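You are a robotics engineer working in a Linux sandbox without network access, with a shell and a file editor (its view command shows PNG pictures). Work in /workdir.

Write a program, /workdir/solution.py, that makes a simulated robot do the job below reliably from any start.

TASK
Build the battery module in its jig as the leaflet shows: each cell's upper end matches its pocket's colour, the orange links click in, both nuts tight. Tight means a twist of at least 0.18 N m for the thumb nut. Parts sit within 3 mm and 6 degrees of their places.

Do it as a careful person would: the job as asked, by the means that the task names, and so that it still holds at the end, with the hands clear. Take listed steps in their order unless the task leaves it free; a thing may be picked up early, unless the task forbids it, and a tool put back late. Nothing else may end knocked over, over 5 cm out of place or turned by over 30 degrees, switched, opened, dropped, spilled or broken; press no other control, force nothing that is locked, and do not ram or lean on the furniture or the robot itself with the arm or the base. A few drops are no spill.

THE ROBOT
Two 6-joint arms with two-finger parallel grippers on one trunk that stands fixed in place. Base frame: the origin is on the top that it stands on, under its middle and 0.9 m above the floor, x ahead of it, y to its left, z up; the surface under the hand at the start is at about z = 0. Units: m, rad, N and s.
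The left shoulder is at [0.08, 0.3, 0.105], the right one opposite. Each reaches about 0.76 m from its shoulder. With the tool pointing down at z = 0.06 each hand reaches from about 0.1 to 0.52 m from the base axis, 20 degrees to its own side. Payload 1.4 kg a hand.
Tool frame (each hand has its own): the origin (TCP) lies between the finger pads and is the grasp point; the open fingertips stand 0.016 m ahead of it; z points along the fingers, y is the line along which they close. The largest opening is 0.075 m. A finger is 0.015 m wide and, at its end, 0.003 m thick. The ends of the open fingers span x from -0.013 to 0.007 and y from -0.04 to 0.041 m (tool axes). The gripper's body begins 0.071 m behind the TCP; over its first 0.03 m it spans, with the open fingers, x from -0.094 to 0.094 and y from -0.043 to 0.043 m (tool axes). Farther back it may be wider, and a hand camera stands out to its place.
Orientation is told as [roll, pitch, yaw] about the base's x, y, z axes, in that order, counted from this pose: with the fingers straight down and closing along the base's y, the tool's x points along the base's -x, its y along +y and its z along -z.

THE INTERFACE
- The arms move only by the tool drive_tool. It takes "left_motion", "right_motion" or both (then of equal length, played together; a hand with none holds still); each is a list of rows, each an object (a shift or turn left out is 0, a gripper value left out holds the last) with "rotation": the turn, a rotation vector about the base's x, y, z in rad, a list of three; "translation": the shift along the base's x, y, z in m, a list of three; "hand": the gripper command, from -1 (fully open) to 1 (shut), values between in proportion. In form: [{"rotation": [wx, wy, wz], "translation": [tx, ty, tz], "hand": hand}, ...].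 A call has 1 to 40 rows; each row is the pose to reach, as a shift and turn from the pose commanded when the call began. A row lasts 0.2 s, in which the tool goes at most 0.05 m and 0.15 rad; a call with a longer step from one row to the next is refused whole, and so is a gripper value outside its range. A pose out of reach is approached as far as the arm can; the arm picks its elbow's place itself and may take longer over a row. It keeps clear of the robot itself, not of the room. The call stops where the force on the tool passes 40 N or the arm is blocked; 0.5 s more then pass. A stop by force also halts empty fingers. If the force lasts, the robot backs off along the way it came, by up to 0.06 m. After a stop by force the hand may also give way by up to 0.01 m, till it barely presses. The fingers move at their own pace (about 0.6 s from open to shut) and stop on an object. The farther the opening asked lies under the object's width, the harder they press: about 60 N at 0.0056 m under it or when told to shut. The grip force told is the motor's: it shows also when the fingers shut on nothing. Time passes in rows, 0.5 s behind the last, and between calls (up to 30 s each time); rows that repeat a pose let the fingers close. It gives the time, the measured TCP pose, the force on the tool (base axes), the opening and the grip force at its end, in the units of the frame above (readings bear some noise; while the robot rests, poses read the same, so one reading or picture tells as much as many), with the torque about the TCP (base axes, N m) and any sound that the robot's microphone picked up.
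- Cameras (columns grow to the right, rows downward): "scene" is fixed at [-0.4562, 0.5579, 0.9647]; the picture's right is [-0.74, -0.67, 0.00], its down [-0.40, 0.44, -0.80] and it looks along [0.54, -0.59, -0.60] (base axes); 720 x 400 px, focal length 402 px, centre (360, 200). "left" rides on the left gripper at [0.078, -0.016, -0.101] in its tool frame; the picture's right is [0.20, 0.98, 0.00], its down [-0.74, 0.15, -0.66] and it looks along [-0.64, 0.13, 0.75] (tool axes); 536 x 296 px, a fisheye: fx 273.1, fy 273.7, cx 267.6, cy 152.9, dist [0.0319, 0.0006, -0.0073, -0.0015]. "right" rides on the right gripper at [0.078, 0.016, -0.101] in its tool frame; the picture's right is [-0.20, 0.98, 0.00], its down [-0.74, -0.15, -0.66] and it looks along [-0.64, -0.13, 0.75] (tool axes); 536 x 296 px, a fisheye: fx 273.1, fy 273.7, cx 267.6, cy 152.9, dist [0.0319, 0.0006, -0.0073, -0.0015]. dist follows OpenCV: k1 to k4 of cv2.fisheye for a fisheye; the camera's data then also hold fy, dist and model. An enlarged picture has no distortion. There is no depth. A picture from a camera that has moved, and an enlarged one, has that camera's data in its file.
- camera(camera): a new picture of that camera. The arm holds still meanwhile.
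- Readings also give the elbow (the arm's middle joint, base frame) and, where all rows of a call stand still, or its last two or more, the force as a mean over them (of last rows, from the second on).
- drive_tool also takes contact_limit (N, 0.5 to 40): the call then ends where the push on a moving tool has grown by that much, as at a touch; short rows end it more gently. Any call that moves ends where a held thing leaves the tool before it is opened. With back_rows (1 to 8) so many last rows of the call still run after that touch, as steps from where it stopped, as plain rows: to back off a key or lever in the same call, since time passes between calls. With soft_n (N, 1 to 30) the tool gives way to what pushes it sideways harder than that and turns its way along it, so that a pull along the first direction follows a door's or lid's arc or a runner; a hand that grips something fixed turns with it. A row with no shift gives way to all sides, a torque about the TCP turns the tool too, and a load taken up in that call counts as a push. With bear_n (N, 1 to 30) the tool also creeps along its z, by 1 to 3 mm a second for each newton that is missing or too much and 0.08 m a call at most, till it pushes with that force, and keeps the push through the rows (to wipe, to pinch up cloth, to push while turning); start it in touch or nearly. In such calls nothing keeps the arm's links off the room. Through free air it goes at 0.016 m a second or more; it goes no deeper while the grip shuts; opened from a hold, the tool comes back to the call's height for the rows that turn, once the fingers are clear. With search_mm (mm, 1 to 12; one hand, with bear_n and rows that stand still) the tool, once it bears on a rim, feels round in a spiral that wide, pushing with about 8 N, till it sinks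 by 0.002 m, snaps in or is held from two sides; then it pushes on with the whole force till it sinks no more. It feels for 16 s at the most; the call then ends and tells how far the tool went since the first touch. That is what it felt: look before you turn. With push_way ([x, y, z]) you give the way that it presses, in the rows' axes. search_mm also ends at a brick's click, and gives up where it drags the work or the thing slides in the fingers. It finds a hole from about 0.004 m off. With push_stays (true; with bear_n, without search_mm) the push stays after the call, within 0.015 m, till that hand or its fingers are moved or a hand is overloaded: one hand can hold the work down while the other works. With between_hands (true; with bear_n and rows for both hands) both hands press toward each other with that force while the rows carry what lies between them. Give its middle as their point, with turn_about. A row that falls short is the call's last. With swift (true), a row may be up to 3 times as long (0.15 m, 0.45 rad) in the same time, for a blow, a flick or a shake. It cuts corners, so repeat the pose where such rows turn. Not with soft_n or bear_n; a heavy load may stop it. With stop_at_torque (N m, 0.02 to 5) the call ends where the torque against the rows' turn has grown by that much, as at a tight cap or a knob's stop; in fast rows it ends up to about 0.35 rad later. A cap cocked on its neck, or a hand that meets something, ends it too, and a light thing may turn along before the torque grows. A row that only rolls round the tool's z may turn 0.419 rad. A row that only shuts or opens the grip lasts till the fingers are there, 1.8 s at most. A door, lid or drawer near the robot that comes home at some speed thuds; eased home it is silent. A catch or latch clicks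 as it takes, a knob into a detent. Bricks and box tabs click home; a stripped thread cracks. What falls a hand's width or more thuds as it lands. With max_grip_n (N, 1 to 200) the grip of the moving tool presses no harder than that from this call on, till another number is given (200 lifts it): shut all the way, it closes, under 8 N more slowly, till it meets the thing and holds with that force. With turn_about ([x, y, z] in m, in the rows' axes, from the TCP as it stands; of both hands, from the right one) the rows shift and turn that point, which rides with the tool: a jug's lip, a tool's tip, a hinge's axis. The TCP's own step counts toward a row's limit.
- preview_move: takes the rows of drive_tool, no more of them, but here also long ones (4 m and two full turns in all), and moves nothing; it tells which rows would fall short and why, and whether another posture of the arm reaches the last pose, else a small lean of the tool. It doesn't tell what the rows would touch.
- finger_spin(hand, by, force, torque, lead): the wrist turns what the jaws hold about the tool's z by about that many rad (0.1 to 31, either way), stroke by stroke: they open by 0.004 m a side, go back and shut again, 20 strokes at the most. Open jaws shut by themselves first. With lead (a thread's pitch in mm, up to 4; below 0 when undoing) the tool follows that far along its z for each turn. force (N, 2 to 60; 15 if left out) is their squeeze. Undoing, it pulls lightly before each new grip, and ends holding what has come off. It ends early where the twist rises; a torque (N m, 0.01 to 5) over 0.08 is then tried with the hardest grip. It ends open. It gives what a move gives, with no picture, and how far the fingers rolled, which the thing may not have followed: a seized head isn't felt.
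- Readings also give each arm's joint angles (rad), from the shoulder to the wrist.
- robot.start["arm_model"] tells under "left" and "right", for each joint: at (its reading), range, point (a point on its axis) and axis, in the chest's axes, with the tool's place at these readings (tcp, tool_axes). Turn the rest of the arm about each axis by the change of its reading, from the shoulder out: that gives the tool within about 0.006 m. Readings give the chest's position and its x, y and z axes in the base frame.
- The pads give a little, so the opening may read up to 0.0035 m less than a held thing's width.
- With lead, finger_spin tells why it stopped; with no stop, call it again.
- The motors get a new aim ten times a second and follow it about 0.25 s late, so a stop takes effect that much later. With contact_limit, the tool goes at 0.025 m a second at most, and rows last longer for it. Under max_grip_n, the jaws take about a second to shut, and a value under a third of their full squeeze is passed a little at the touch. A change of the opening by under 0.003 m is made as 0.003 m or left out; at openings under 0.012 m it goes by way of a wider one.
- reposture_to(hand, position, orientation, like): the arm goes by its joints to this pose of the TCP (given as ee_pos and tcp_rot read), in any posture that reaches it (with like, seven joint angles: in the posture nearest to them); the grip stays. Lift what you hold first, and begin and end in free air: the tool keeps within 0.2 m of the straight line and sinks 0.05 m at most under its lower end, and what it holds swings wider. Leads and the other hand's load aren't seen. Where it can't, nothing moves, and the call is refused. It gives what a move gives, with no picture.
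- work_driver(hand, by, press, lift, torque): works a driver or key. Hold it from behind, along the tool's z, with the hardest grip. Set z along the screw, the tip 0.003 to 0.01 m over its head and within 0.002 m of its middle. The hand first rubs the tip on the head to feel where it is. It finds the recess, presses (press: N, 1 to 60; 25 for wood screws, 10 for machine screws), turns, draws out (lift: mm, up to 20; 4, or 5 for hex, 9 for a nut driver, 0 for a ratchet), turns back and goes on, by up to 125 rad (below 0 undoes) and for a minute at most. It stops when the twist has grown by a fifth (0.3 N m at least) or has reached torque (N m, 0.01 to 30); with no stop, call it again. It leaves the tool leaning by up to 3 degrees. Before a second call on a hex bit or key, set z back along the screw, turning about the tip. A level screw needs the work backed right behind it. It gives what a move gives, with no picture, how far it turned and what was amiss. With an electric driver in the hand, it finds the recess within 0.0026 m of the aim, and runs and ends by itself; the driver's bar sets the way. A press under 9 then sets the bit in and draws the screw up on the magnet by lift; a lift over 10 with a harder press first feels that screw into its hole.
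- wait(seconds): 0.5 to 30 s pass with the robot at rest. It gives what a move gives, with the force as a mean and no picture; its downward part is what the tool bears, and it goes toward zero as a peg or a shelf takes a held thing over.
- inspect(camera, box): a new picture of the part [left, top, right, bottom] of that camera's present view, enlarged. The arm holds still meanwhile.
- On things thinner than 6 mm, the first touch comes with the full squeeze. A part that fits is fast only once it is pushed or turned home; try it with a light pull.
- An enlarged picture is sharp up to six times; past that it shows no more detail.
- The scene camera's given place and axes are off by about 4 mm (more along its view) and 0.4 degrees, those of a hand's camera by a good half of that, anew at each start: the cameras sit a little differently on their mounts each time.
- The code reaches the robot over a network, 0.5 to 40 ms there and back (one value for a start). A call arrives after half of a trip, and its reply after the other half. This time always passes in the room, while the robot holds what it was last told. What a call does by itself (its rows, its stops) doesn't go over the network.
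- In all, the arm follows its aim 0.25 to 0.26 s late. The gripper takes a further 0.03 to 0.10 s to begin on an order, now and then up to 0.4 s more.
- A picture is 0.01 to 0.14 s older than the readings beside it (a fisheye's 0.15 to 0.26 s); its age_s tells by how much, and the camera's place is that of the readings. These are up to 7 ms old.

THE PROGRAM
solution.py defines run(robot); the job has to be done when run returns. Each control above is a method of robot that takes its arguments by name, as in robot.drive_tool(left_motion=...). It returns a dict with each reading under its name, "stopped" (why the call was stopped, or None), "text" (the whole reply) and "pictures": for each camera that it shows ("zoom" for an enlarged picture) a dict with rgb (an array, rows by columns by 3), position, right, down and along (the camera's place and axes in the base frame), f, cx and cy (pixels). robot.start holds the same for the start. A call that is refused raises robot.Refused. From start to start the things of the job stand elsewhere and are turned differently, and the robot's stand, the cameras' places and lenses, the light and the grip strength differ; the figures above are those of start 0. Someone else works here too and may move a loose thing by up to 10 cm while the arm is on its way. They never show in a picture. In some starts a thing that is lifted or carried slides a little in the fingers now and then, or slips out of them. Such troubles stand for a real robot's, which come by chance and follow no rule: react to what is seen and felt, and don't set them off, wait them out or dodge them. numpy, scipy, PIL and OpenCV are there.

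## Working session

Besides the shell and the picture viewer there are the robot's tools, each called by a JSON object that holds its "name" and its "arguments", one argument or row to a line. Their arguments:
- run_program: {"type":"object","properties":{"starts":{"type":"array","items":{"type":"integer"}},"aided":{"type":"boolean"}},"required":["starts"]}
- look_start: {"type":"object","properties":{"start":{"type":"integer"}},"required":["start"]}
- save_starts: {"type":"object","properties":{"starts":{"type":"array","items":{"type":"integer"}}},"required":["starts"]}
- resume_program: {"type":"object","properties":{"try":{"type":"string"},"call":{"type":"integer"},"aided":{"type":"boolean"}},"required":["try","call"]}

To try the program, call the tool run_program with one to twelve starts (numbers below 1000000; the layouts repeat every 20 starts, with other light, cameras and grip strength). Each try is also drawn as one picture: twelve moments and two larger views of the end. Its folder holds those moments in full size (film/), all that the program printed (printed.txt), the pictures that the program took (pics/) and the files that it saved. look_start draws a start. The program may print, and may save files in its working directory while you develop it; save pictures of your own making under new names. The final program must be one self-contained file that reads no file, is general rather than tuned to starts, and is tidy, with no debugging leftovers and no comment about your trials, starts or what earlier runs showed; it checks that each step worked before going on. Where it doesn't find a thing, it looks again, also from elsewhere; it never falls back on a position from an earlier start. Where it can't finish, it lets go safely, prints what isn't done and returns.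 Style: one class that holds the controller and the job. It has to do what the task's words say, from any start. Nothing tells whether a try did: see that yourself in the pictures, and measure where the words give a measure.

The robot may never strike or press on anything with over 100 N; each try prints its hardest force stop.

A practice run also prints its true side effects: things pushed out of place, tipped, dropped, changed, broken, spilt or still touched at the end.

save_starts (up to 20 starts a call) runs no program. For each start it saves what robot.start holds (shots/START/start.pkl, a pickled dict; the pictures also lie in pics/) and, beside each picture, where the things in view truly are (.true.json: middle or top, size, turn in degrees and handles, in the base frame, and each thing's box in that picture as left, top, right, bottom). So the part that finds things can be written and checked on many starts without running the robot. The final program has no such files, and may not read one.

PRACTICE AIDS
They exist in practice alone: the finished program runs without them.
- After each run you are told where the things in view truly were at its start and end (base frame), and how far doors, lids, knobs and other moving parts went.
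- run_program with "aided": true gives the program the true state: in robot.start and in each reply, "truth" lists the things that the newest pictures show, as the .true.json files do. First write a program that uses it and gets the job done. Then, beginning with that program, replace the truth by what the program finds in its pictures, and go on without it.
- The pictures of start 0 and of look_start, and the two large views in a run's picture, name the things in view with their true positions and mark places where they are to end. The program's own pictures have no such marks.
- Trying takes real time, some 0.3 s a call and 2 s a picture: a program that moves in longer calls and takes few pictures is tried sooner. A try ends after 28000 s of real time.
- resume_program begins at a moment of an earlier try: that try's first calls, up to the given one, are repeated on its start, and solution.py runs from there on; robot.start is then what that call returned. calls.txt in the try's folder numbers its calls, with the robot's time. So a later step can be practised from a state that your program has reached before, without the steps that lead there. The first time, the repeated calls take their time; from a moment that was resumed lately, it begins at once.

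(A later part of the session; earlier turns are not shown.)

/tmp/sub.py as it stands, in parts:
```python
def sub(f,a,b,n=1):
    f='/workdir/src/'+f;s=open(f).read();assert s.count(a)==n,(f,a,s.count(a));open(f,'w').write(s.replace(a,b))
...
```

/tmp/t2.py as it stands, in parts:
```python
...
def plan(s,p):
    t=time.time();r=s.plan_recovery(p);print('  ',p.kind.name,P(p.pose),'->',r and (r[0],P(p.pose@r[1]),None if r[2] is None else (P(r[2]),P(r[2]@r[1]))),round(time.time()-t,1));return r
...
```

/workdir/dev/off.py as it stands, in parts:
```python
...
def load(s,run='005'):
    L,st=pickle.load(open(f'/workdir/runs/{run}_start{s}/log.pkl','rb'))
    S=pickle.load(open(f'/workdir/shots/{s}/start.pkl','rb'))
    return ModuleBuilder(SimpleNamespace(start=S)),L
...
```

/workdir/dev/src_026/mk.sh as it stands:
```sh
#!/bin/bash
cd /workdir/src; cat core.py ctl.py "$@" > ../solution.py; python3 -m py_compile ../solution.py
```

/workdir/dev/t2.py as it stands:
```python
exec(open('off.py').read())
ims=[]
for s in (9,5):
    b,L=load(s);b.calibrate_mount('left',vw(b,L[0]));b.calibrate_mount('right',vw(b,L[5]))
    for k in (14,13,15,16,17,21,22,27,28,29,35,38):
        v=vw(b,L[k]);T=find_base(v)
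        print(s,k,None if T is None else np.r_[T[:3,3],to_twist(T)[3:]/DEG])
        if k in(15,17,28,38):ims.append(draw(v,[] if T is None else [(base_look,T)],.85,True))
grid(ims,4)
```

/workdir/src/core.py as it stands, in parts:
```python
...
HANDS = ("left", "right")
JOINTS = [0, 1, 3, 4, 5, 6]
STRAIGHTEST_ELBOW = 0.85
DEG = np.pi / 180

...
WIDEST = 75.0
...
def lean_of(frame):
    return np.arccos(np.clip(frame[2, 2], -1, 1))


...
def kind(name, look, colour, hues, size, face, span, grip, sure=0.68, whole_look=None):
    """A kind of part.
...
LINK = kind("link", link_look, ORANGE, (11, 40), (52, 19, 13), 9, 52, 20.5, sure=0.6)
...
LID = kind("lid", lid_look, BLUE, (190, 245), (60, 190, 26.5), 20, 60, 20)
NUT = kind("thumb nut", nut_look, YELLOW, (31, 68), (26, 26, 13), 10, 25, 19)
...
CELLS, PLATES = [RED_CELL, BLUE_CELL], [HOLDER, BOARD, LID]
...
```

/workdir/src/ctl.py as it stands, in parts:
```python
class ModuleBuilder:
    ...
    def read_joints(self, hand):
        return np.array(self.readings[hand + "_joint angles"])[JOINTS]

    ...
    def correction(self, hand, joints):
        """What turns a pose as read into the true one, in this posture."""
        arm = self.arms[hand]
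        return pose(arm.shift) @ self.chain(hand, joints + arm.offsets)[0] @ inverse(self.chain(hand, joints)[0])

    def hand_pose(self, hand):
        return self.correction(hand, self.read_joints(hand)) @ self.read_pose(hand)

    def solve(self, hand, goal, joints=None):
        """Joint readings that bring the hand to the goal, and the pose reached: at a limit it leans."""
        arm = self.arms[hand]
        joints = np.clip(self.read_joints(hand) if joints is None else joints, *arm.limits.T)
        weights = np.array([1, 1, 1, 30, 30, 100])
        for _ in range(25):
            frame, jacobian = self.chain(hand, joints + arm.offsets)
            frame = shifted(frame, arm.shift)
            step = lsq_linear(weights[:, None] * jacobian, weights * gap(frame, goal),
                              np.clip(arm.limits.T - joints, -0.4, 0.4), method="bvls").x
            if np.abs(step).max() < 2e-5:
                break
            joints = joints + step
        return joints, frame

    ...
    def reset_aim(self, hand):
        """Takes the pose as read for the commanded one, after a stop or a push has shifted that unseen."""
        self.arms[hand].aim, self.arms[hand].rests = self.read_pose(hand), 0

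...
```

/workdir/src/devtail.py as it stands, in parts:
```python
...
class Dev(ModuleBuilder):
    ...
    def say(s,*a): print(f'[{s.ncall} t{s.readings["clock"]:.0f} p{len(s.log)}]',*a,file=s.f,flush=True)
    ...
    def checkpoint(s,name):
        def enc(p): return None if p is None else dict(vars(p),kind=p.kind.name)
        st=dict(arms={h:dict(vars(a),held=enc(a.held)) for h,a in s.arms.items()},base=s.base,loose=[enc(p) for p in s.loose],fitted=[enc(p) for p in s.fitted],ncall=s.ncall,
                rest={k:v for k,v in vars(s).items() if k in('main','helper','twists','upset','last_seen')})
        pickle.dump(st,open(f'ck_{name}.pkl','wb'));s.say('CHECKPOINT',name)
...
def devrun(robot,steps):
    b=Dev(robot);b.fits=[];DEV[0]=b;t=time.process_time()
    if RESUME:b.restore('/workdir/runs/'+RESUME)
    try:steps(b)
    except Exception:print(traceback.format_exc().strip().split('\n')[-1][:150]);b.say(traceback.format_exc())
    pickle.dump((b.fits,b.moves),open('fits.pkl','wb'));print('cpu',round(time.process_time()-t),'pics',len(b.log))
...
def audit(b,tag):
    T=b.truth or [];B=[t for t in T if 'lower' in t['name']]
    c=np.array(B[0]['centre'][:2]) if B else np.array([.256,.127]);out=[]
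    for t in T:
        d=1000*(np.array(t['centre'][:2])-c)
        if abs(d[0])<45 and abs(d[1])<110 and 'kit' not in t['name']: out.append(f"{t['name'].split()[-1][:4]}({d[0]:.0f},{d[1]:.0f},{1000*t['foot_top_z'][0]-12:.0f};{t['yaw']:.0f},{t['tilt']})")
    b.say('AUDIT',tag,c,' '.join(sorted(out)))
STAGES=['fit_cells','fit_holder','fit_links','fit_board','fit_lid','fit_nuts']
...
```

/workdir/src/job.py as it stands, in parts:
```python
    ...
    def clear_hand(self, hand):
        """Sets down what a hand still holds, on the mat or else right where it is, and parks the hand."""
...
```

```bash
cd /workdir; grep -v "  fit " runs/028_start117/dev.txt | cut -c1-210 | head -120; ls runs/028_start117 runs/028_start117/film
```

```text
[46 t114 p0] >> survey 
[47 t116 p0]     l 10 [331.7 288.5 168. ] [  0.1   0.1 -89.8] slack [0.1 0.5 0. ] [-0.1  0.1 -0.2] F [-0.8, 0.1, -1.7]  w 74.9 0.1   
[48 t116 p1] noticed red(317,335,0) red(272,371,0) red(308,304,24)ASTRAY[91, 0, 85] blu(316,371,1) blu(318,264,-0) blu(274,299,0) blu(273,335,0) pro(375,337,1)
[48 t116 p1] << survey 
[48 t116 p1] PLAN red cell [308, 304, 36, 91, 0, 85] ('left', [340, 301, 45, 0, 1, -5], ([218, -41, 21, 90, 0, 100], [250, -35, 31, 0, 0, 10])) 0.4
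[48 t116 p1] >> shift red cell left
[48 t116 p1] >> take left red cell
[49 t122 p1]     l 15 [339.5 300.2 167.2] [-0.2 -0.1 -6. ] slack [0.5 0.5 0.8] [0.2 0.2 0.7] F [1.1, 0.3, 0.4]  w 74.9 0.0   
[50 t122 p2] noticed red(316,335,-0) red(271,406,-0) red(272,370,0) red(306,304,28)ASTRAY[94, 0, 84] blu(315,407,-0) blu(317,263,-0) blu(272,334,-0) blu(273,298,1) blu(316,371,-0)
[51 t125 p2]     l 8 [342.  300.9  91.4] [-0.3  4.1 -5.4] slack [-0.2 -1.   0.2] [ 0.3  0.  -0.4] F [3.1, -0.4, 0.4]  w 27.0 0.1   
[53 t126 p3]     l 4 [339.2 300.3  69.1] [-0.2  3.8 -5.5] slack [-0.2 -0.9 -1.3] [ 0.2  0.  -0.1] F [1.4, 0.6, 0.3]  w 27.0 0.0   
[55 t128 p4]     l 4 [338.9 300.3  45.6] [-0.2  3.4 -5.7] slack [-1.1 -1.2 -0.8] [ 0.2 -0.1 -0.2] F [0.8, -0.3, 1.1]  w 27.0 0.0   
[56 t129 p4]     l 2 [337.3 299.8  43.9] [-0.2  3.6 -5.7] slack [-0.6 -1.9  0.2] [ 0.3 -0.4 -0.4] F [1.2, 0.6, 0.5]  w 27.0 0.1   
[58 t130 p5]     l 2 [337.4 297.8  43.4] [ 0.1  3.2 -6.1] slack [-0.2 -1.2  1.2] [ 0.2 -0.5 -0.3] F [1.9, 0.3, 0.2]  w 27.0 0.1   
[59 t131 p5]     l 2 [337.2 298.   43.5] [ 0.1  3.2 -6.1] slack [ 0.3 -0.9  2.3] [ 0.1 -0.6 -0.2] F [-0.7, 0.1, -0.1]  w 27.0 0.1   
[60 t132 p5]     l 2 [338.1 297.9  44.4] [ 0.1  2.9 -6. ] slack [-0.  -0.4  2.3] [ 0.  -0.4 -0.2] F [1.8, 0.1, -0.7]  w 27.0 0.0   
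[61 t132 p5]     l 2 [337.6 297.4  44.3] [-0.1  2.8 -6.1] slack [0.5 0.1 1.1] [ 0.2 -0.3 -0. ] F [-6.0, 0.4, 0.1]  w 16.7 26.1 {'max_grip_n': 30}  
[62 t134 p5]     l 6 [337.7 297.6  71.4] [-0.2  0.5 -6. ] slack [-0.1 -0.2  3. ] [ 0.1 -0.5 -0.1] F [1.1, -0.9, -0.7]  w 16.7 32.0   
[62 t134 p5] << take True
[62 t134 p5] >> set_down left
[63 t136 p5]     l 4 [337.8 297.6 108.5] [-0.2  0.9 -6. ] slack [-0.1 -0.   3.1] [ 0.  -0.4  0. ] F [0.2, 0.6, -1.4]  w 16.7 32.1   
[64 t139 p5]     l 16 [250.2 -34.5 133.1] [-0.4 -0.3 10.1] slack [-0.8 -0.7  0.2] [ 0.3  0.1 -0.2] F [0.5, 0.6, -0.7]  w 16.7 31.3   
[65 t139 p6] noticed lin(281,-170,2) lin(281,-131,1) thu(218,-136,0)
[66 t142 p6]     l 5 [250.  -35.9  46.2] [-0.2 -0.2 10.1] slack [-0.8  0.7 -1. ] [ 0.2 -0.1 -0.4] F [-2.7, 3.4, 0.2]  w 16.7 31.6   
[67 t143 p6]     l 6 [249.7 -35.   31. ] [-0.3 -0.2  9.9] slack [-0.5 -0.2 -4.8] [ 0.2 -0.  -0.2] F [2.3, -1.9, 3.2]  w 16.7 31.9   
[69 t144 p7]     l 2 [250.2 -35.9  29.7] [-0.6 -0.3 10. ] slack [-1.   0.7 -3.6] [ 0.6  0.1 -0.2] F [1.1, -1.2, 2.5]  w 24.7 0.0   
[70 t146 p7]     l 6 [250.1 -36.3  57.4] [-0.3 -0.2  9.8] slack [0.1 0.3 2.4] [-0.3 -0.2  0.1] F [4.9, -6.0, 0.1]  w 24.7 0.0   
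[70 t146 p7] << set_down 
[70 t146 p7] << shift 
[70 t146 p7] PLAN red cell [219, -41, 21, 90, 0, 100] ('left', [275, -30, 30, 0, 35, 10], ([269, -31, 12, 0, 0, 100], [261, -33, 69, 0, -55, 10])) 0.0
[70 t146 p7] >> shift red cell left
[70 t146 p7] >> take left red cell
[71 t148 p7]     l 5 [250.6 -35.7 131. ] [-0.8 -0.4  9.8] slack [-0.5 -0.6 -1.1] [ 0.4  0.2 -0. ] F [-2.0, 1.8, -0.8]  w 24.7 0.0   
[72 t150 p7]     l 7 [274.4 -30.6 153.5] [-2.6 -0.9 10.3] slack [0.7 0.3 2.4] [-0.1 -0.2 -0.1] F [-0.1, -0.2, -1.3]  w 74.9 0.1   
[73 t150 p8] noticed red(221,-42,7)ASTRAY[86, 0, 100] lin(282,-131,1) lin(282,-170,1) thu(219,-136,0)
[74 t153 p8]     l 8 [306.4 -31.4  76.9] [-9.3 24.4  6.1] slack [-4.2  4.6 -3.7] [1.5 1.8 0.1] F [4.2, -4.8, 0.8]  w 27.4 0.1   
[75 t154 p8]     l 2 [305.  -29.9  72.8] [-8.6 24.9  6.3] slack [-7.2  7.8 -2.7] [2.5 3.1 0.2] F [-3.3, 0.6, 0.0]  w 27.4 0.0   
[76 t155 p8]     l 2 [300.9 -26.6  69.1] [-7.5 26.3  6.9] slack [-6.   7.6  2.1] [2.6 2.9 0.2] F [-1.3, -1.3, 0.0]  w 27.4 0.1   
[78 t156 p9]     l 4 [294.7 -30.2  61.9] [-7.2 27.8  6.5] slack [-5.3  3.7 -4.1] [1.5 2.2 0. ] F [1.0, -1.1, 1.5]  w 27.4 0.1   
[79 t157 p9]     l 2 [293.9 -30.7  57.9] [-7.1 28.7  6.6] slack [-9.9  7.7 -3.7] [ 2.9  3.4 -0.1] F [-2.5, 1.0, -0.4]  w 27.4 0.1   
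[80 t158 p9]     l 2 [286.3 -24.6  53.6] [-4.9 30.2  7.7] slack [-6.8  5.8  1.4] [ 2.7  2.9 -0.1] F [1.5, -1.7, 0.6]  w 27.4 0.0   
[82 t159 p10]     l 4 [278.8 -34.2  43.8] [-3.5 30.8  8. ] slack [-5.   4.1 -9.4] [ 2.2  2.2 -0.1] F [-6.4, 4.7, 0.9]  w 27.4 0.4   
[83 t160 p10]     l 2 [279.4 -35.1  38.6] [-3.  31.   8.4] slack [-10.6   9.2 -12.9] [ 3.9  4.3 -0.2] F [-3.1, 0.9, 2.8]  w 27.4 0.0   
[84 t161 p10]     l 2 [273.  -33.4  36.9] [-2.1 31.9  8.5] slack [ -9.6  12.4 -14.6] [ 5.1  5.3 -0. ] F [-1.9, -0.2, 4.1]  w 27.4 0.1   
[86 t162 p11]     l 2 [273.  -33.3  36.8] [-2.1 31.9  8.5] slack [0. 0. 0.] [0. 0. 0.] F [-1.7, 0.7, 4.3]  w 27.4 0.0   ['left hand out of reach, approached as far as the arm can: row 1 (row 1: joint 4 at its e
[87 t163 p11]     l 2 [273.  -31.9  35.1] [-2.5 31.7  6.9] slack [ 0.4  0.1 -3.4] [ 0.2  0.7 -1.2] F [-2.4, 0.7, 4.8]  w 27.4 0.1   
[88 t164 p11]     l 2 [273.  -31.3  32.6] [-2.7 31.5  5.7] slack [ 0.8 -0.5 -4.2] [ 0.7  1.5 -1.4] F [-5.4, 2.9, 4.6]  w 27.4 0.1   
[89 t165 p11]     l 2 [272.8 -31.3  32.4] [-2.7 31.5  5.7] slack [ 1.  -0.5 -4. ] [ 0.7  1.5 -1.4] F [-3.6, 1.5, 6.5]  w 16.7 32.2 {'max_grip_n': 30}  
[90 t166 p11]     l 6 [272.7 -31.4  32.6] [-2.7 31.5  5.7] slack [0. 0. 0.] [0. 0. 0.] F [-3.4, 1.9, 6.3]  w 16.7 31.4   ['left hand out of reach, approached as far as the arm can: row 1 (row 1: joint 4 at its 
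[90 t166 p11] << take True
[90 t166 p11] >> set_down left
[91 t168 p11]     l 9 [262.7 -20.3 160.1] [-19.1  22.9  -0.7] slack [0. 0. 0.] [0. 0. 0.] F [1.5, -2.6, -0.4]  w 16.7 31.8   ['left hand out of reach, approached as far as the arm can: row 6 (row 6: joint 4 at 
[92 t169 p11]     l 5 [261.5 -20.7 231.7] [-30.2  15.2  -3.7] slack [ 0.9  0.3 -1. ] [0.3 0.3 0.1] F [-1.9, 0.3, -2.5]  w 16.7 31.8   
[93 t173 p11]     l 15 [254.8 -27.  251.1] [ -1.8 -55.8   9.4] slack [ 5.3 -5.4 -2.3] [ 0.4 -1.6  0.1] F [0.3, -0.1, -1.0]  w 16.7 31.3   
[94 t173 p12] noticed 
[95 t176 p12]     l 8 [259.1 -33.8  87.1] [ -1.5 -56.1   9.8] slack [ 1.6  1.4 -3.3] [ 0.6 -0.1 -0.7] F [0.0, -1.1, 0.4]  w 16.7 31.8   
[96 t178 p12]     l 7 [259.5 -33.6  72.7] [ -1.  -56.2   9.1] slack [ 1.2  1.2 -7.9] [ 0.3 -0.1 -0.5] F [-0.6, -1.1, 3.2]  w 16.7 31.9   
[98 t179 p13]     l 2 [259.3 -34.3  72. ] [ -0.7 -56.3   9. ] slack [ 1.4  1.9 -7.2] [ 0.2  0.  -0.5] F [-0.2, -0.5, 2.0]  w 24.7 0.0   
[99 t181 p13]     l 6 [259.1 -34.7 101.1] [  0.3 -56.4   8.5] slack [0.3 0.3 1.2] [-0.6  0.  -0.4] F [1.5, -0.6, -1.3]  w 24.7 0.0   
[99 t181 p13] << set_down 
[99 t181 p13] << shift 
[99 t181 p13] >> take left red cell
[100 t182 p13]     l 5 [258.9 -35.3 191.8] [ -0.6 -56.3   9.6] slack [ 0.2  0.5 -3.6] [ 0.5 -0.  -0.4] F [0.3, 2.7, -1.5]  w 24.7 0.0   
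[101 t187 p13]     l 20 [267.8 -35.1 148.4] [  2.2  -3.1 -93.9] slack [-0.5  2.1 -4.8] [ 0.9  0.5 -0.6] F [-0.3, 0.4, -0.2]  w 74.9 0.1   
[102 t187 p14] noticed red(268,-33,1) lin(281,-134,1) thu(218,-139,0)
[103 t190 p14]     l 6 [267.3 -33.1 102.7] [  0.2  -0.2 -89.9] slack [ 0.9  0.  -1.5] [ 0.2  0.2 -0.1] F [4.7, -8.7, 2.9]  w 31.9 0.1   
[104 t190 p14]     l 2 [267.4 -32.9 102.8] [ -0.1   0.1 -89.9] slack [ 1.8 -0.2 -3. ] [ 0.1  0.1 -0.2] F [-2.1, 2.7, -2.0]  w 31.9 0.1   
[105 t191 p14]     l 2 [268.7 -32.8 100.6] [ -0.1   0.1 -89.9] slack [ 1.2 -0.4 -2.4] [-0.   0.  -0.3] F [-4.6, 7.1, -3.2]  w 31.9 0.1   
[107 t193 p15]     l 4 [266.9 -30.7  72.3] [ -0.1   0.4 -89.7] slack [ 2.2 -0.2  1.4] [-0.4 -0.2 -0.3] F [0.6, -3.0, -0.2]  w 31.9 0.0   
[108 t194 p15]     l 2 [269.5 -30.9  75. ] [ -0.   -0.2 -90.1] slack [ 1.6 -0.1 -0.2] [-0.2 -0.2 -0.1] F [1.3, -2.6, 0.4]  w 31.9 0.1   
[110 t195 p16]     l 2 [269.3 -31.4  75. ] [  0.1  -0.2 -90.1] slack [ 1.2 -0.8 -0.6] [ 0.1 -0.1 -0. ] F [-0.3, 1.1, 0.0]  w 31.9 0.0   
[111 t196 p16]     l 2 [270.5 -33.6  76.7] [  0.5  -0.4 -89.7] slack [-0.3  0.6 -2.8] [ 0.4  0.4 -0.3] F [2.9, -4.4, 0.9]  w 31.9 0.0   
[112 t197 p16]     l 2 [269.  -32.   74.8] [  0.1   0.2 -90. ] slack [-0.4  0.4 -2.8] [ 0.2  0.5 -0.3] F [0.8, -0.1, -1.1]  w 31.9 0.1   
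[113 t198 p16]     l 2 [268.2 -31.4  73.7] [ -0.2   0.6 -90. ] slack [ 0.4 -0.3 -1.6] [-0.2  0.2 -0.3] F [-4.6, 8.3, -0.2]  w 17.1 26.6 {'max_grip_n': 30}  
[114 t200 p16]     l 6 [268.7 -31.1 103.7] [  0.1   0.1 -89.8] slack [-0.5 -0.3  0. ] [-0.1  0.1 -0.2] F [0.9, -0.9, -0.3]  w 17.1 26.4   
[114 t200 p16] << take True
[114 t200 p16] >> insert_cell
[115 t202 p16]     l 6 [269.8 -31.8 198.7] [  6.9 -10.4 -90.2] slack [-1.3  1.   0.7] [ 0.  -0.1 -0.3] F [0.0, 1.0, -2.4]  w 17.1 26.5   
[116 t204 p16]     l 9 [229.9 130.1 175.4] [ -0.1   0.5 -89.2] slack [ 1.2  0.7 -0.1] [ 0.1  0.1 -0.1] F [-0.2, 0.4, -0.2]  w 17.1 26.3   
[117 t205 p16]     l 4 [230.7 130.3 153.7] [ -0.3   0.8 -89.1] slack [0.4 0.5 0.4] [-0.1 -0.1 -0.1] F [-0.6, -1.3, -0.6]  w 17.1 26.9   
[119 t206 p17]     l 2 [231.  131.  155.7] [  0.5   0.5 -89.2] slack [ 1.1  0.7 -0.1] [-0.1 -0.  -0. ] F [-1.1, 0.5, -1.5]  w 17.1 26.1   
[120 t208 p17]     l 6 [231.6 130.9  99.7] [  0.6   0.2 -89.1] slack [ 0.1  0.2 -2.5] [0.2 0.2 0.1] F [-1.3, -0.3, 1.9]  w 17.1 26.2   
[121 t209 p17]     l 2 [231.3 132.   96.6] [  0.3   0.5 -88.8] slack [ 0.4 -0.6 -1.7] [ 0.2  0.2 -0.2] F [-0.8, -0.7, -0.6]  w 17.1 26.2   
[122 t210 p17]     l 2 [231.2 131.7  97. ] [  0.4   0.6 -88.9] slack [ 0.9 -1.1 -1.4] [ 0.   0.2 -0.3] F [-0.9, 1.3, -1.6]  w 17.1 26.7   
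[124 t211 p18]     l 2 [231.1 130.8  96.8] [  0.3   0.6 -89.2] slack [ 0.  -1.1 -0.8] [-0.1  0.1 -0.3] F [-0.6, 0.1, -2.0]  w 17.1 25.7   
[125 t212 p18]     l 2 [230.7 130.1  97.5] [  0.6   0.5 -89.2] slack [-0.4 -0.3 -0.9] [-0.1  0.3 -0.3] F [1.8, 0.0, 0.3]  w 17.1 26.3   
[126 t213 p18]     l 2 [230.2 130.4  97.4] [  0.1   0.2 -89.2] slack [-0.6  0.1 -0.9] [ 0.1 -0.  -0.3] F [0.0, -2.2, -1.1]  w 17.1 26.2   
[127 t215 p18]     l 10 [229.5 131.1  77.7] [  0.6   0.2 -89.1] slack [ 0.6 -0.4 -2.3] [ 0.2  0.2 -0.1] F [0.0, -0.3, -0.1]  w 17.1 26.3   
[127 t215 p18] LOWER True ('red cell', np.float64(-0.7))
[127 t215 p18] >> let_go
[128 t216 p18]     l 2 [229.6 130.9  77.4] [  0.5   0.1 -89.1] slack [ 0.5 -0.2 -2. ] [ 0.4  0.1 -0.1] F [0.5, 0.3, 0.9]  w 25.1 0.1   
[129 t218 p18]     l 6 [229.2 131.8 107.6] [  0.5   0.3 -89. ] slack [ 0.4 -0.9 -0.2] [-0.2 -0.1 -0.1] F [0.8, -0.7, -1.6]  w 25.1 0.0   
[130 t218 p19] << let_go True
[130 t218 p19] << insert_cell True
[130 t218 p19] >> study_module
[131 t219 p19]     l 3 [228.5 132.6 132.1] [  0.4   0.5 -88.9] slack [ 0.7 -0.8  0.4] [-0.1 -0.1 -0.1] F [0.1, 0.3, -0.6]  w 25.1 0.0   
[132 t221 p19]     l 4 [245.9 130.5 151. ] [  0.3  -0.3 -88.9] slack [ 0.9 -0.5 -1.3] [ 0.3  0.3 -0.3] F [-1.3, 1.2, -0.3]  w 74.9 0.2   
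[133 t222 p19]     l 3 [247.  130.9 150.8] [  0.3  -0.2 -88.9] slack [-0.2 -0.9 -1. ] [ 0.2  0.3 -0.3] F [-1.0, 0.6, -0.5]  w 74.9 0.0   
[134 t222 p20] << study_module 
[134 t222 p20] AUDIT end [0.26 0.13] 
runs/028_start117:
calls.txt
dev.txt
film
film.png
fits.pkl
pics
printed.txt
solution.py
v

runs/028_start117/film:
00_0s.png
01_18s.png
02_31s.png
03_51s.png
04_69s.png
05_85s.png
06_98s.png
07_116s.png
08_142s.png
09_168s.png
10_190s.png
11_222s.png
```

```bash
cd /workdir; grep "out of reach" runs/028_start117/dev.txt | cut -c130-600; python3 - <<'E'
import pickle,numpy as np
np.set_printoptions(precision=2,suppress=True,linewidth=170)
f,m=pickle.load(open('runs/028_start117/fits.pkl','rb'))
for i,x in enumerate(m[18:42]): print(i,x[0],x[1],x[4],x[5])
st=pickle.load(open('runs/027_start117/ck_survey.pkl','rb'))
for h,a in st['arms'].items(): print(h,a['limits'].T,a['offsets']*57.3,a['shift'])
s=pickle.load(open('shots/0/start.pkl','rb'))
print(s['arm_model']['left']['range'])
E
```

```text
nd out of reach, approached as far as the arm can: row 1 (row 1: joint 4 at its end (1 is at the shoulder); short by 0.004 m and 0.052 rad)']
and out of reach, approached as far as the arm can: row 1 (row 1: joint 4 at its end (1 is at the shoulder); short by 0.01 m and 0.0 rad)']
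ft hand out of reach, approached as far as the arm can: row 6 (row 6: joint 4 at its end (1 is at the shoulder); short by 0.011 m and 0.017 rad)']
0 left take [0.89 0.55 0.99 1.5  1.52 1.06] [-0.1, -0.2, -1.3]
1 left take [0.7  0.85 0.94 1.48 1.11 0.78] [4.2, -4.8, 0.8]
2 left take [0.7  0.85 0.95 1.48 1.11 0.78] [-3.3, 0.6, 0.0]
3 left take [0.69 0.85 0.98 1.48 1.11 0.78] [-1.3, -1.3, 0.0]
4 left take [0.7  0.87 0.98 1.48 1.09 0.78] [1.0, -1.1, 1.5]
5 left take [0.7  0.89 0.98 1.48 1.08 0.78] [-2.5, 1.0, -0.4]
6 left take [0.71 0.88 1.03 1.48 1.08 0.78] [1.5, -1.7, 0.6]
7 left take [0.74 0.92 1.01 1.48 1.08 0.81] [-6.4, 4.7, 0.9]
8 left take [0.74 0.93 1.   1.48 1.09 0.81] [-3.1, 0.9, 2.8]
9 left take [0.74 0.93 1.02 1.48 1.08 0.81] [-1.9, -0.2, 4.1]
10 left take [0.74 0.93 1.02 1.48 1.08 0.81] [-1.7, 0.7, 4.3]
11 left take [0.74 0.93 1.02 1.48 1.09 0.78] [-2.4, 0.7, 4.8]
12 left take [0.75 0.94 1.02 1.48 1.09 0.77] [-5.4, 2.9, 4.6]
13 left take [0.75 0.94 1.02 1.48 1.09 0.77] [-3.6, 1.5, 6.5]
14 left take [0.75 0.94 1.02 1.48 1.09 0.77] [-3.4, 1.9, 6.3]
15 left set_down [0.72 0.56 1.11 1.5  1.02 0.74] [1.5, -2.6, -0.4]
16 left set_down [0.7  0.42 1.03 1.5  0.96 0.73] [-1.9, 0.3, -2.5]
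17 left set_down [1.33 0.33 1.06 1.53 2.49 1.38] [0.3, -0.1, -1.0]
18 left set_down [1.33 0.32 1.74 0.87 2.5  1.39] [0.0, -1.1, 0.4]
19 left set_down [1.33 0.34 1.78 0.82 2.5  1.38] [-0.6, -1.1, 3.2]
20 left set_down [1.33 0.34 1.78 0.81 2.5  1.38] [-0.2, -0.5, 2.0]
21 left set_down [1.33 0.33 1.68 0.95 2.51 1.4 ] [1.5, -0.6, -1.3]
22 left take [1.33 0.33 1.32 1.32 2.51 1.41] [0.3, 2.7, -1.5]
23 left take [ 1.08  0.61  0.9   1.5   1.53 -0.58] [-0.3, 0.4, -0.2]
left [[-2.55 -1.51  0.85 -1.51  0.06 -2.03]
 [ 2.99  2.03  3.02  1.51  3.08  2.03]] [-0.    0.17  0.18  2.7   2.35  0.92] [ 0.    0.   -1.39]
right [[-2.55 -1.51  0.85 -1.51  0.06 -2.03]
 [ 2.99  2.03  3.02  1.51  3.08  2.03]] [ 1.59 -0.19 -0.34 -3.5   1.68 -2.06] [-19.22   3.65  -0.84]
[[-2.58309, 3.01942], [-1.53589, 2.05949], [0.0, 0.0], [0.03491, 3.05433], [-1.53589, 1.53589], [0.03491, 3.10669], [-2.05949, 2.05949]]
```

View /workdir/runs/028_start117/film.png

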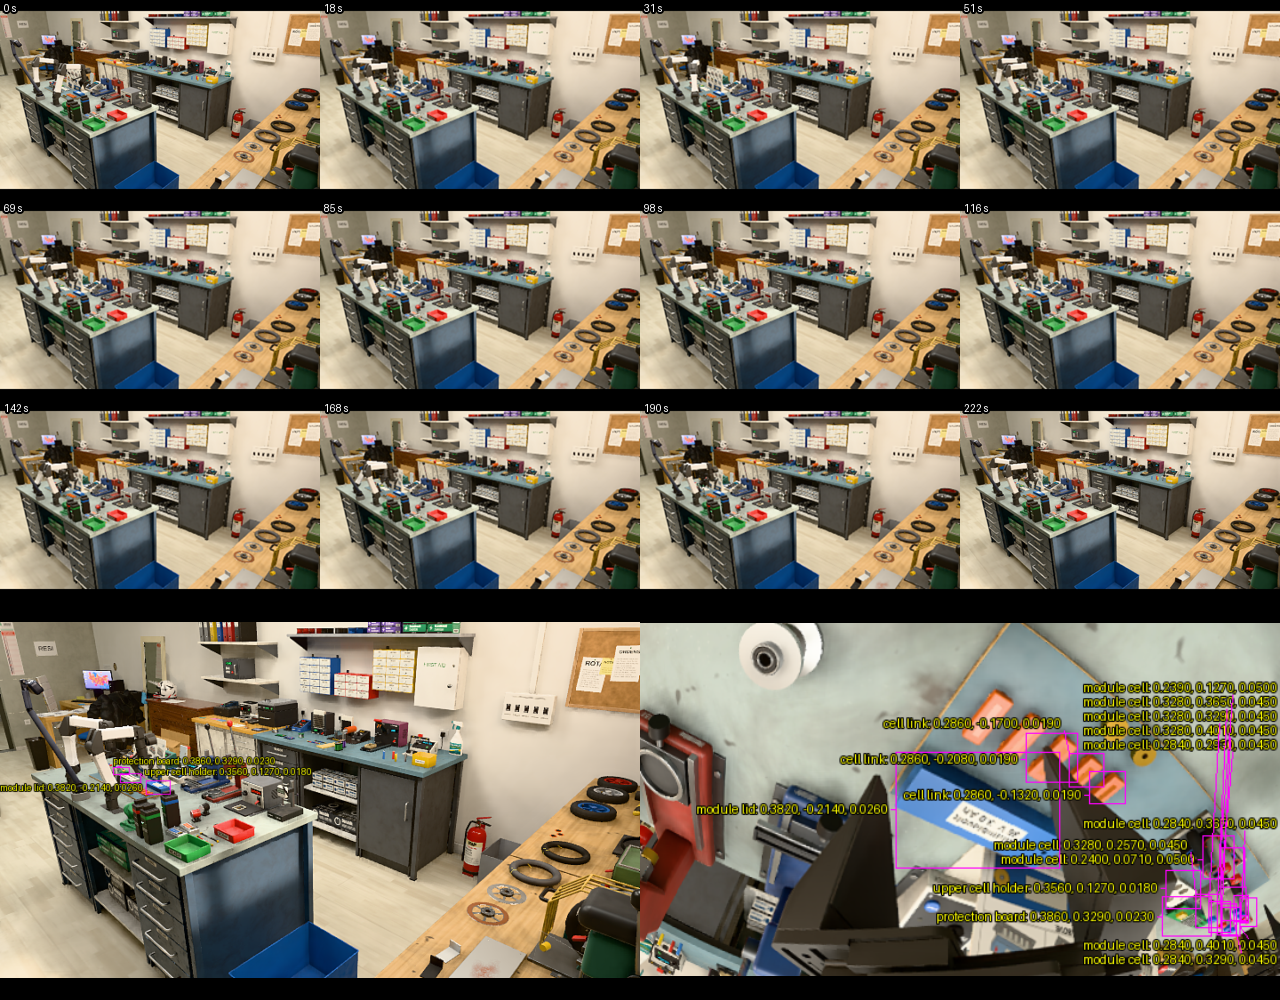

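```bash
cd /workdir; python3 - <<'E'
import pickle,numpy as np,glob
np.set_printoptions(precision=3,suppress=True,linewidth=170)
for d in sorted(glob.glob('runs/02[457]_*')):
    try:
        f,m=pickle.load(open(d+'/fits.pkl','rb'));st=pickle.load(open(d+'/ck_survey.pkl','rb'))
    except Exception as e: continue
    for h in ('left','right'):
        J=np.array([x[4] for x in m if x[0]==h]);o=st['arms'][h]['offsets']
        print(d[5:],h,'off4 %.3f'%o[3],'max4 %.3f'%J[:,3].max(),'sum %.3f'%(J[:,3].max()+o[3]),'| off6 %.3f'%o[5],'j6',J[:,5].min(),J[:,5].max())
E
```

```text
024_start1 left off4 -0.024 max4 1.520 sum 1.496 | off6 -0.028 j6 -1.836 1.34
024_start1 right off4 0.037 max4 1.534 sum 1.571 | off6 -0.011 j6 -1.534 0.374
024_start3 left off4 0.050 max4 1.517 sum 1.567 | off6 0.028 j6 -1.894 1.414
024_start3 right off4 -0.041 max4 1.532 sum 1.491 | off6 -0.052 j6 -1.47 0.326
024_start4 left off4 0.070 max4 1.506 sum 1.576 | off6 0.008 j6 -1.913 1.852
024_start4 right off4 0.043 max4 1.524 sum 1.567 | off6 -0.016 j6 -1.534 0.353
024_start5 left off4 -0.029 max4 1.513 sum 1.484 | off6 0.016 j6 -1.962 1.358
024_start5 right off4 -0.038 max4 1.538 sum 1.500 | off6 -0.074 j6 -1.466 0.86
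024_start6 left off4 -0.018 max4 1.532 sum 1.514 | off6 0.018 j6 -1.854 1.365
024_start6 right off4 0.037 max4 1.513 sum 1.550 | off6 -0.013 j6 -1.496 0.848
024_start7 left off4 0.031 max4 1.513 sum 1.544 | off6 0.048 j6 -1.906 1.805
024_start7 right off4 0.015 max4 1.534 sum 1.549 | off6 -0.093 j6 -1.456 0.426
025_start28 left off4 0.006 max4 1.524 sum 1.530 | off6 0.041 j6 -1.929 1.785
025_start28 right off4 -0.014 max4 1.517 sum 1.503 | off6 -0.007 j6 -1.518 0.353
025_start31 left off4 -0.047 max4 1.515 sum 1.468 | off6 0.041 j6 -1.873 1.761
025_start31 right off4 0.025 max4 1.513 sum 1.538 | off6 0.020 j6 -1.539 0.843
025_start33 left off4 -0.004 max4 1.515 sum 1.511 | off6 -0.016 j6 -1.808 1.864
025_start33 right off4 0.016 max4 1.508 sum 1.524 | off6 0.064 j6 -1.581 0.276
027_start114 left off4 0.013 max4 1.527 sum 1.540 | off6 -0.004 j6 -1.857 1.843
027_start114 right off4 -0.023 max4 1.513 sum 1.490 | off6 0.023 j6 -1.559 0.304
027_start115 left off4 0.022 max4 1.513 sum 1.535 | off6 -0.022 j6 -1.834 1.365
027_start115 right off4 -0.024 max4 1.511 sum 1.487 | off6 -0.036 j6 -1.506 0.349
027_start116 left off4 0.028 max4 1.520 sum 1.548 | off6 0.010 j6 -1.857 1.841
027_start116 right off4 0.066 max4 1.508 sum 1.574 | off6 0.053 j6 -1.566 0.314
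027_start117 left off4 0.047 max4 1.511 sum 1.558 | off6 0.016 j6 -1.883 1.381
027_start117 right off4 -0.061 max4 1.511 sum 1.450 | off6 -0.036 j6 -1.496 0.805
027_start118 left off4 0.026 max4 1.525 sum 1.551 | off6 0.064 j6 -1.899 1.787
027_start118 right off4 0.020 max4 1.511 sum 1.531 | off6 0.031 j6 -1.536 0.325
027_start119 left off4 -0.027 max4 1.518 sum 1.491 | off6 0.008 j6 -1.847 1.812
027_start119 right off4 -0.010 max4 1.517 sum 1.507 | off6 -0.071 j6 -1.461 0.892
```

```bash
cd /workdir/src; cat /tmp/sub.py; cat /tmp/t2.py; cat ../dev/offj.py; python3 - <<'E'
exec(open('/tmp/sub.py').read())
sub('ctl.py','''        arm = self.arms[hand]
        joints = np.clip(self.read_joints(hand) if joints is None else joints, *arm.limits.T)
''','''        arm = self.arms[hand]
        limits = arm.limits.T.copy()
        limits[1, 3] -= WRIST_SAG * np.sin(lean_of(goal))
        joints = np.clip(self.read_joints(hand) if joints is None else joints, *limits)
''')
sub('ctl.py','np.clip(arm.limits.T - joints, -0.4, 0.4)','np.clip(limits - joints, -0.4, 0.4)')
sub('core.py','STRAIGHTEST_ELBOW = 0.85\n','STRAIGHTEST_ELBOW, WRIST_SAG = 0.85, 0.08\n')
E
```

```text
def sub(f,a,b,n=1):
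    f='/workdir/src/'+f;s=open(f).read();assert s.count(a)==n,(f,a,s.count(a));open(f,'w').write(s.replace(a,b))
def swap(f,name,new):
    import re
    f='/workdir/src/'+f;s=open(f).read();m=re.search(r'^( *)def '+name+r'\(',s,re.M);i=m.start();ind=m[1]
    e=re.compile(r'\n\n+(?= {0,%d}\S)'%len(ind)).search(s,i);j=e.start()+1 if e else len(s)
    open(f,'w').write(s[:i]+new.lstrip('\n')+s[j:])
exec(open('/workdir/dev/offj.py').read())
def prep(run,n):
    s=restore(run+'/ck_survey.pkl',n);s.upset={'red cell','link','thumb nut','lid'};s.last_seen=None;s.dice=np.random.default_rng(0);return s
def plan(s,p):
    t=time.time();r=s.plan_recovery(p);print('  ',p.kind.name,P(p.pose),'->',r and (r[0],P(p.pose@r[1]),None if r[2] is None else (P(r[2]),P(r[2]@r[1]))),round(time.time()-t,1));return r
def chain(s,p):
    for i in range(4):
        r=plan(s,p);s.forget(p)
        if not r or r[2] is None: break
        x,y,_=apply(r[2],[0,0,p.kind.size[2]/2]);p=SimpleNamespace(kind=p.kind,pose=pose([x,y,MAT],yaw_of(r[2]))@resting(p.kind,attitude(r[2])))
        if not s.astray(p): break
if __name__=='__main__':
    s=prep('027_start117',29)
    s.loose=[p for p in s.loose if not(p.kind is RED_CELL and p.pose[1,3]<310)]
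    for n in (29,54,55):
        seen=s.notice(V('027_start117',n));print(n,[(p.kind.name,P(p.pose)) for p in seen if s.astray(p)],[k.name for k in s.missing()])
    for p in list(filter(s.astray,s.loose)): chain(s,p)
    s=prep('025_start31',19);s.loose=[p for p in s.loose if p.kind is not RED_CELL]
    for n in (19,20,22,23,25): s.notice(V('026_start31',n))
    for p in list(filter(s.astray,s.loose)): print('stray');chain(s,p)
    s=prep('025_start31',19);s.loose=[p for p in s.loose if p.kind not in (LINK,NUT)]
    s.notice(V('026_start31',37))
    for p in list(filter(s.astray,s.loose)): print('stray');chain(s,p)
    s.loose=[p for p in s.loose if p.kind is not LID];s.notice(V('026_start31',45))
    for p in list(filter(s.astray,s.loose)): print('stray');chain(s,p)
exec(open('/workdir/dev/off.py').read().replace("exec(open('/workdir/src/ctl.py').read())","exec(open('/workdir/src/ctl.py').read()+open('/workdir/src/job.py').read())"))
def restore(path,n):
    st=pickle.load(open('/workdir/runs/'+path,'rb'));K={k.name:k for k,_ in KIT}
    s=ModuleBuilder.__new__(ModuleBuilder)
    def dec(p): return None if p is None else SimpleNamespace(**dict(p,kind=K[p['kind']]))
    s.arms={h:SimpleNamespace(**{'rests':1,**a,'held':dec(a['held'])}) for h,a in st['arms'].items()};s.base=st['base'];s.loose=[dec(p) for p in st['loose']];s.fitted=[dec(p) for p in st['fitted']];vars(s).update(st['rest'])
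    s.readings=V(path.split('/')[0],n).read
    return s
def P(T): return np.r_[T[:3,3],Rotation.from_matrix(T[:3,:3]).as_euler('xyz')/DEG].round(1)
```

```bash
cd /workdir; python3 /tmp/t2.py 2>&1 | cut -c1-260
```

```text
29 [('red cell', array([308.2, 301.8,  31.5,  89.2,  -0. ,  86. ]))] ['red cell']
54 [] ['red cell']
55 [] ['red cell']
   red cell [308.2 301.8  31.5  89.2  -0.   86. ] -> ('left', array([332.5, 300.2,  41.1,   0. ,  14.2,  -4. ]), (array([198. , -60.6,  21. ,  90. ,   0. , 100. ]), array([222.1, -56.4,  30.3,   0. ,  15. ,  10. ]))) 0.3
   red cell [198.  -60.6  21.   90.    0.  100. ] -> ('left', array([254.6, -50.7,  29.6,   0. ,  35. ,  10. ]), (array([248.7, -51.7,  12. ,   0. ,   0. , 100. ]), array([240.3, -53.2,  69.5,  -0. , -55. ,  10. ]))) 0.0
stray
   red cell [279.7 156.7  42.3  92.4  -0.1 -59.9] -> ('left', array([243. , 135.4,  50. ,  -0.1,  -2.4,  30.1]), (array([219.5, -66.1,  21. ,  90. ,   0. , 110. ]), array([ 258.9,  -51.8,   30.5,    0. ,    0. , -160. ]))) 0.2
   red cell [219.5 -66.1  21.   90.    0.  110. ] -> ('left', array([273.5, -46.5,  29.6,   0. ,  35. ,  20. ]), (array([267.9, -48.5,  12. ,   0. ,   0. , 110. ]), array([259.8, -51.4,  69.5,  -0. , -55. ,  20. ]))) 0.0
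stray
   red cell [ 337.3  144.4   16.2   67.1   -0.7 -127.8] -> None 0.2
stray
   red cell [350.9 296.4  36.3  93.4  -0.  -71.3] -> ('left', array([341.4, 293.2,  44.9,  -0. ,  11.6,  18.7]), (array([219.5, -66.1,  21. ,  90. ,   0. , 110. ]), array([ 228.4,  -62.9,   30.3,   -0. ,   15. , -160. ]))) 0.3
   red cell [219.5 -66.1  21.   90.    0.  110. ] -> ('left', array([273.5, -46.5,  29.6,   0. ,  35. ,  20. ]), (array([267.9, -48.5,  12. ,   0. ,   0. , 110. ]), array([259.8, -51.4,  69.5,  -0. , -55. ,  20. ]))) 0.0
stray
   red cell [318.2 231.9  23.   88.8  -0.   10.6] -> ('left', array([320.4, 220.3,  32.8,   0. ,  -1.2, -79.4]), (array([219.5, -66.1,  21. ,  90. ,   0. , 110. ]), array([230.7, -62. ,  30.5,   0. ,   0. ,  20. ]))) 0.2
   red cell [219.5 -66.1  21.   90.    0.  110. ] -> ('left', array([273.5, -46.5,  29.6,   0. ,  35. ,  20. ]), (array([267.9, -48.5,  12. ,   0. ,   0. , 110. ]), array([259.8, -51.4,  69.5,  -0. , -55. ,  20. ]))) 0.0
stray
   link [292.3 -91.8  25.2 177.3   0.9 166.1] -> ('right', array([291.3, -95.4,  30.3,  -0.9, -17.7,  76.3]), (array([230., -55.,  25., 180.,   0.,  90.]), array([226.4, -55. ,  30.3,  -0. , -15. ,   0. ]))) 0.1
   link [230. -55.  25. 180.   0.  90.] -> ('right', array([240.1, -55. ,  29.1,   0. ,  40. ,   0. ]), (array([223.5, -55. ,  23. ,  97. ,   0. ,  90. ]), array([220.7, -55. ,  33.6,  -0. , -43. ,   0. ]))) 0.0
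   link [223.5 -55.   21.5  90.    0.   90. ] -> ('right', array([231.5, -55. ,  34. ,   0. ,   0. , 180. ]), (array([223.7, -33.3,  21.5,  90. ,   0. ,  75. ]), array([231.4, -35.4,  34. ,   0. ,   0. , 165. ]))) 0.1
   link [223.7 -33.3  21.5  90.    0.   75. ] -> ('right', array([239.2, -37.5,  31.1,   0. ,  40. , -15. ]), (array([230.7, -35.2,  13.2,   7. ,   0. ,  75. ]), array([223.4, -33.2,  30.2,  -0. , -43. , -15. ]))) 0.0
stray
   thumb nut [ 241.  -132.9   -1.3    2.4   -1.3   -0. ] -> ('right', array([ 240.5, -133.7,   17.7,   -1.3,   -2.4,   90. ]), None) 0.0
stray
   link [292.2 -90.2  22.7 176.7   0.1 166.4] -> None 0.0
stray
   lid [ 335.3 -119.2   22.4   -4.8    6.1  -34.4] -> ('right', array([ 338. , -119. ,   42.3,    6.1,    4.8,   56.1]), None) 0.0
```

```bash
cd /workdir/src; cat > drop.py <<'E'
def droprun(robot,first,last,kinds,seed,chance=1.0,calls=(0,1,1,2,2,2)):
    rng=np.random.default_rng(seed);plan=dict(left=None,takes=0)
    real=robot.drive_tool;B=[None]
    class R:
        start=robot.start;Refused=robot.Refused
        def __getattr__(w,n): return getattr(robot,n)
        def drive_tool(w,**k):
            b=B[0];h='left' if 'left_motion' in k else 'right';held=b.arms[h].held
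            if held and plan['left'] is not None and plan['take']<=plan['takes']:
                if plan['left']<=0:
                    rows=k[h+'_motion'];j=int(rng.integers(max(0,len(rows)-3) if plan['first'] else 0,max(1,len(rows)-1)));rows+=[dict(rows[-1]) for _ in range(4)];rows[:]=rows[:40]
                    rows[j]['hand']=1-2*(held.kind.span+4)/WIDEST;rows[min(j+4,len(rows)-1)]['hand']=1.
                    b.say('SABOTAGE',held.kind.name,j,len(rows));plan['left']=None
                else: plan['left']-=1
            return real(**k)
    def steps(b):
        B[0]=b
        for h in HANDS: b.reset_aim(h)
        build_in,take=b.build_in,b.take
        def take2(*a):
            plan['takes']+=1;return take(*a)
        def build2(kind,seat,insert):
            if kind.name in kinds and rng.random()<chance:
                c=int(rng.choice(calls));plan.update(left=c,first=c==0,takes=0,take=1+int(kind in(LINK,NUT,LID) and rng.random()<.5))
            n=b.ncall
            try: build_in(kind,seat,insert);print('ok',kind.name,b.ncall-n,end='; ')
            except RuntimeError as e:
                b.say('FAILED',traceback.format_exc());print('FAILED',kind.name,b.ncall,e,end='; ')
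                if kind in PLATES: raise
                for h in HANDS: b.clear_hand(h)
            plan['left']=None;b.checkpoint(str(b.ncall))
        b.build_in,b.take=build2,take2
        for n in STAGES[STAGES.index(first):STAGES.index(last)+1]: getattr(b,n)();audit(b,n)
        for h in HANDS: b.clear_hand(h)
    devrun(R(),steps)
E
cat > x5.py <<'E'
RESUME='025_start31/ck_survey.pkl'
def run(robot): droprun(robot,'fit_cells','fit_cells',('red cell','blue cell'),1)
E
./mk.sh job.py devtail.py drop.py x5.py; python3 - <<'E'
import pickle
st=pickle.load(open('/workdir/runs/025_start31/ck_survey.pkl','rb'));print(st['rest'].keys(),st['ncall'])
E
```

```text
dict_keys(['main', 'helper', 'twists']) 60
```

{"name": "resume_program", "arguments": {
  "try": "025_start31",
  "call": 60
}}

```text
start 31: the program ran to its end; ended at 995 s after 669 calls; force stops 0; side effects: none; picture: runs/029_start31/film.png
truly, at the start (base frame, m): module cell middle [0.284, 0.401, 0.045], turned -90.0 degrees; module cell middle [0.284, 0.329, 0.045], turned -90.0 degrees; module cell middle [0.284, 0.365, 0.045], turned -90.0 degrees; module cell middle [0.284, 0.293, 0.045], turned -90.0 degrees; module cell middle [0.284, 0.257, 0.045], turned -90.0 degrees; module cell middle [0.328, 0.401, 0.045], turned -90.0 degrees; module cell middle [0.328, 0.329, 0.045], turned -90.0 degrees; module cell middle [0.328, 0.365, 0.045], turned -90.0 degrees; module cell middle [0.328, 0.293, 0.045], turned -90.0 degrees; module cell middle [0.328, 0.257, 0.045], turned -90.0 degrees; upper cell holder middle [0.356, 0.127, 0.018], turned -90.0 degrees; protection board middle [0.386, 0.329, 0.023], turned -90.0 degrees; module lid middle [0.382, -0.214, 0.026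], turned -90.0 degrees; cell link middle [0.286, -0.132, 0.019], turned -90.0 degrees; cell link middle [0.286, -0.17, 0.019], turned -90.0 degrees; cell link middle [0.286, -0.208, 0.019], turned -90.0 degrees
truly, at the end (base frame, m): module cell middle [0.273, 0.155, 0.05], turned -106.0 degrees; module cell middle [0.273, 0.071, 0.05], turned -117.0 degrees; module cell middle [0.272, 0.099, 0.05], turned -46.0 degrees; module cell middle [0.239, 0.099, 0.05], turned -15.0 degrees; module cell middle [0.239, 0.071, 0.05], turned 125.0 degrees; module cell middle [0.273, 0.183, 0.05], turned 160.0 degrees; module cell middle [0.24, 0.183, 0.05], turned -135.0 degrees; module cell middle [0.273, 0.127, 0.05], turned -90.0 degrees; module cell middle [0.239, 0.127, 0.05], turned -43.0 degrees; module cell middle [0.24, 0.155, 0.05], turned 17.0 degrees; upper cell holder middle [0.356, 0.127, 0.018], turned -90.0 degrees; protection board middle [0.386, 0.329, 0.023], turned -90.0 degrees; module lid middle [0.382, -0.214, 0.026], turned -90.0 degrees; cell link middle [0.286, -0.132, 0.019], turned -90.0 degrees; cell link middle [0.286, -0.17, 0.019], turned -90.0 degrees; cell link middle [0.286, -0.208, 0.019], turned -90.0 degrees
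ok red cell 116; ok red cell 108; ok red cell 66; ok red cell 41; ok red cell 39; ok blue cell 96; ok blue cell 42; ok blue cell 41; ok blue cell 43; ok blue cell 75; cpu 82 pics 179
```

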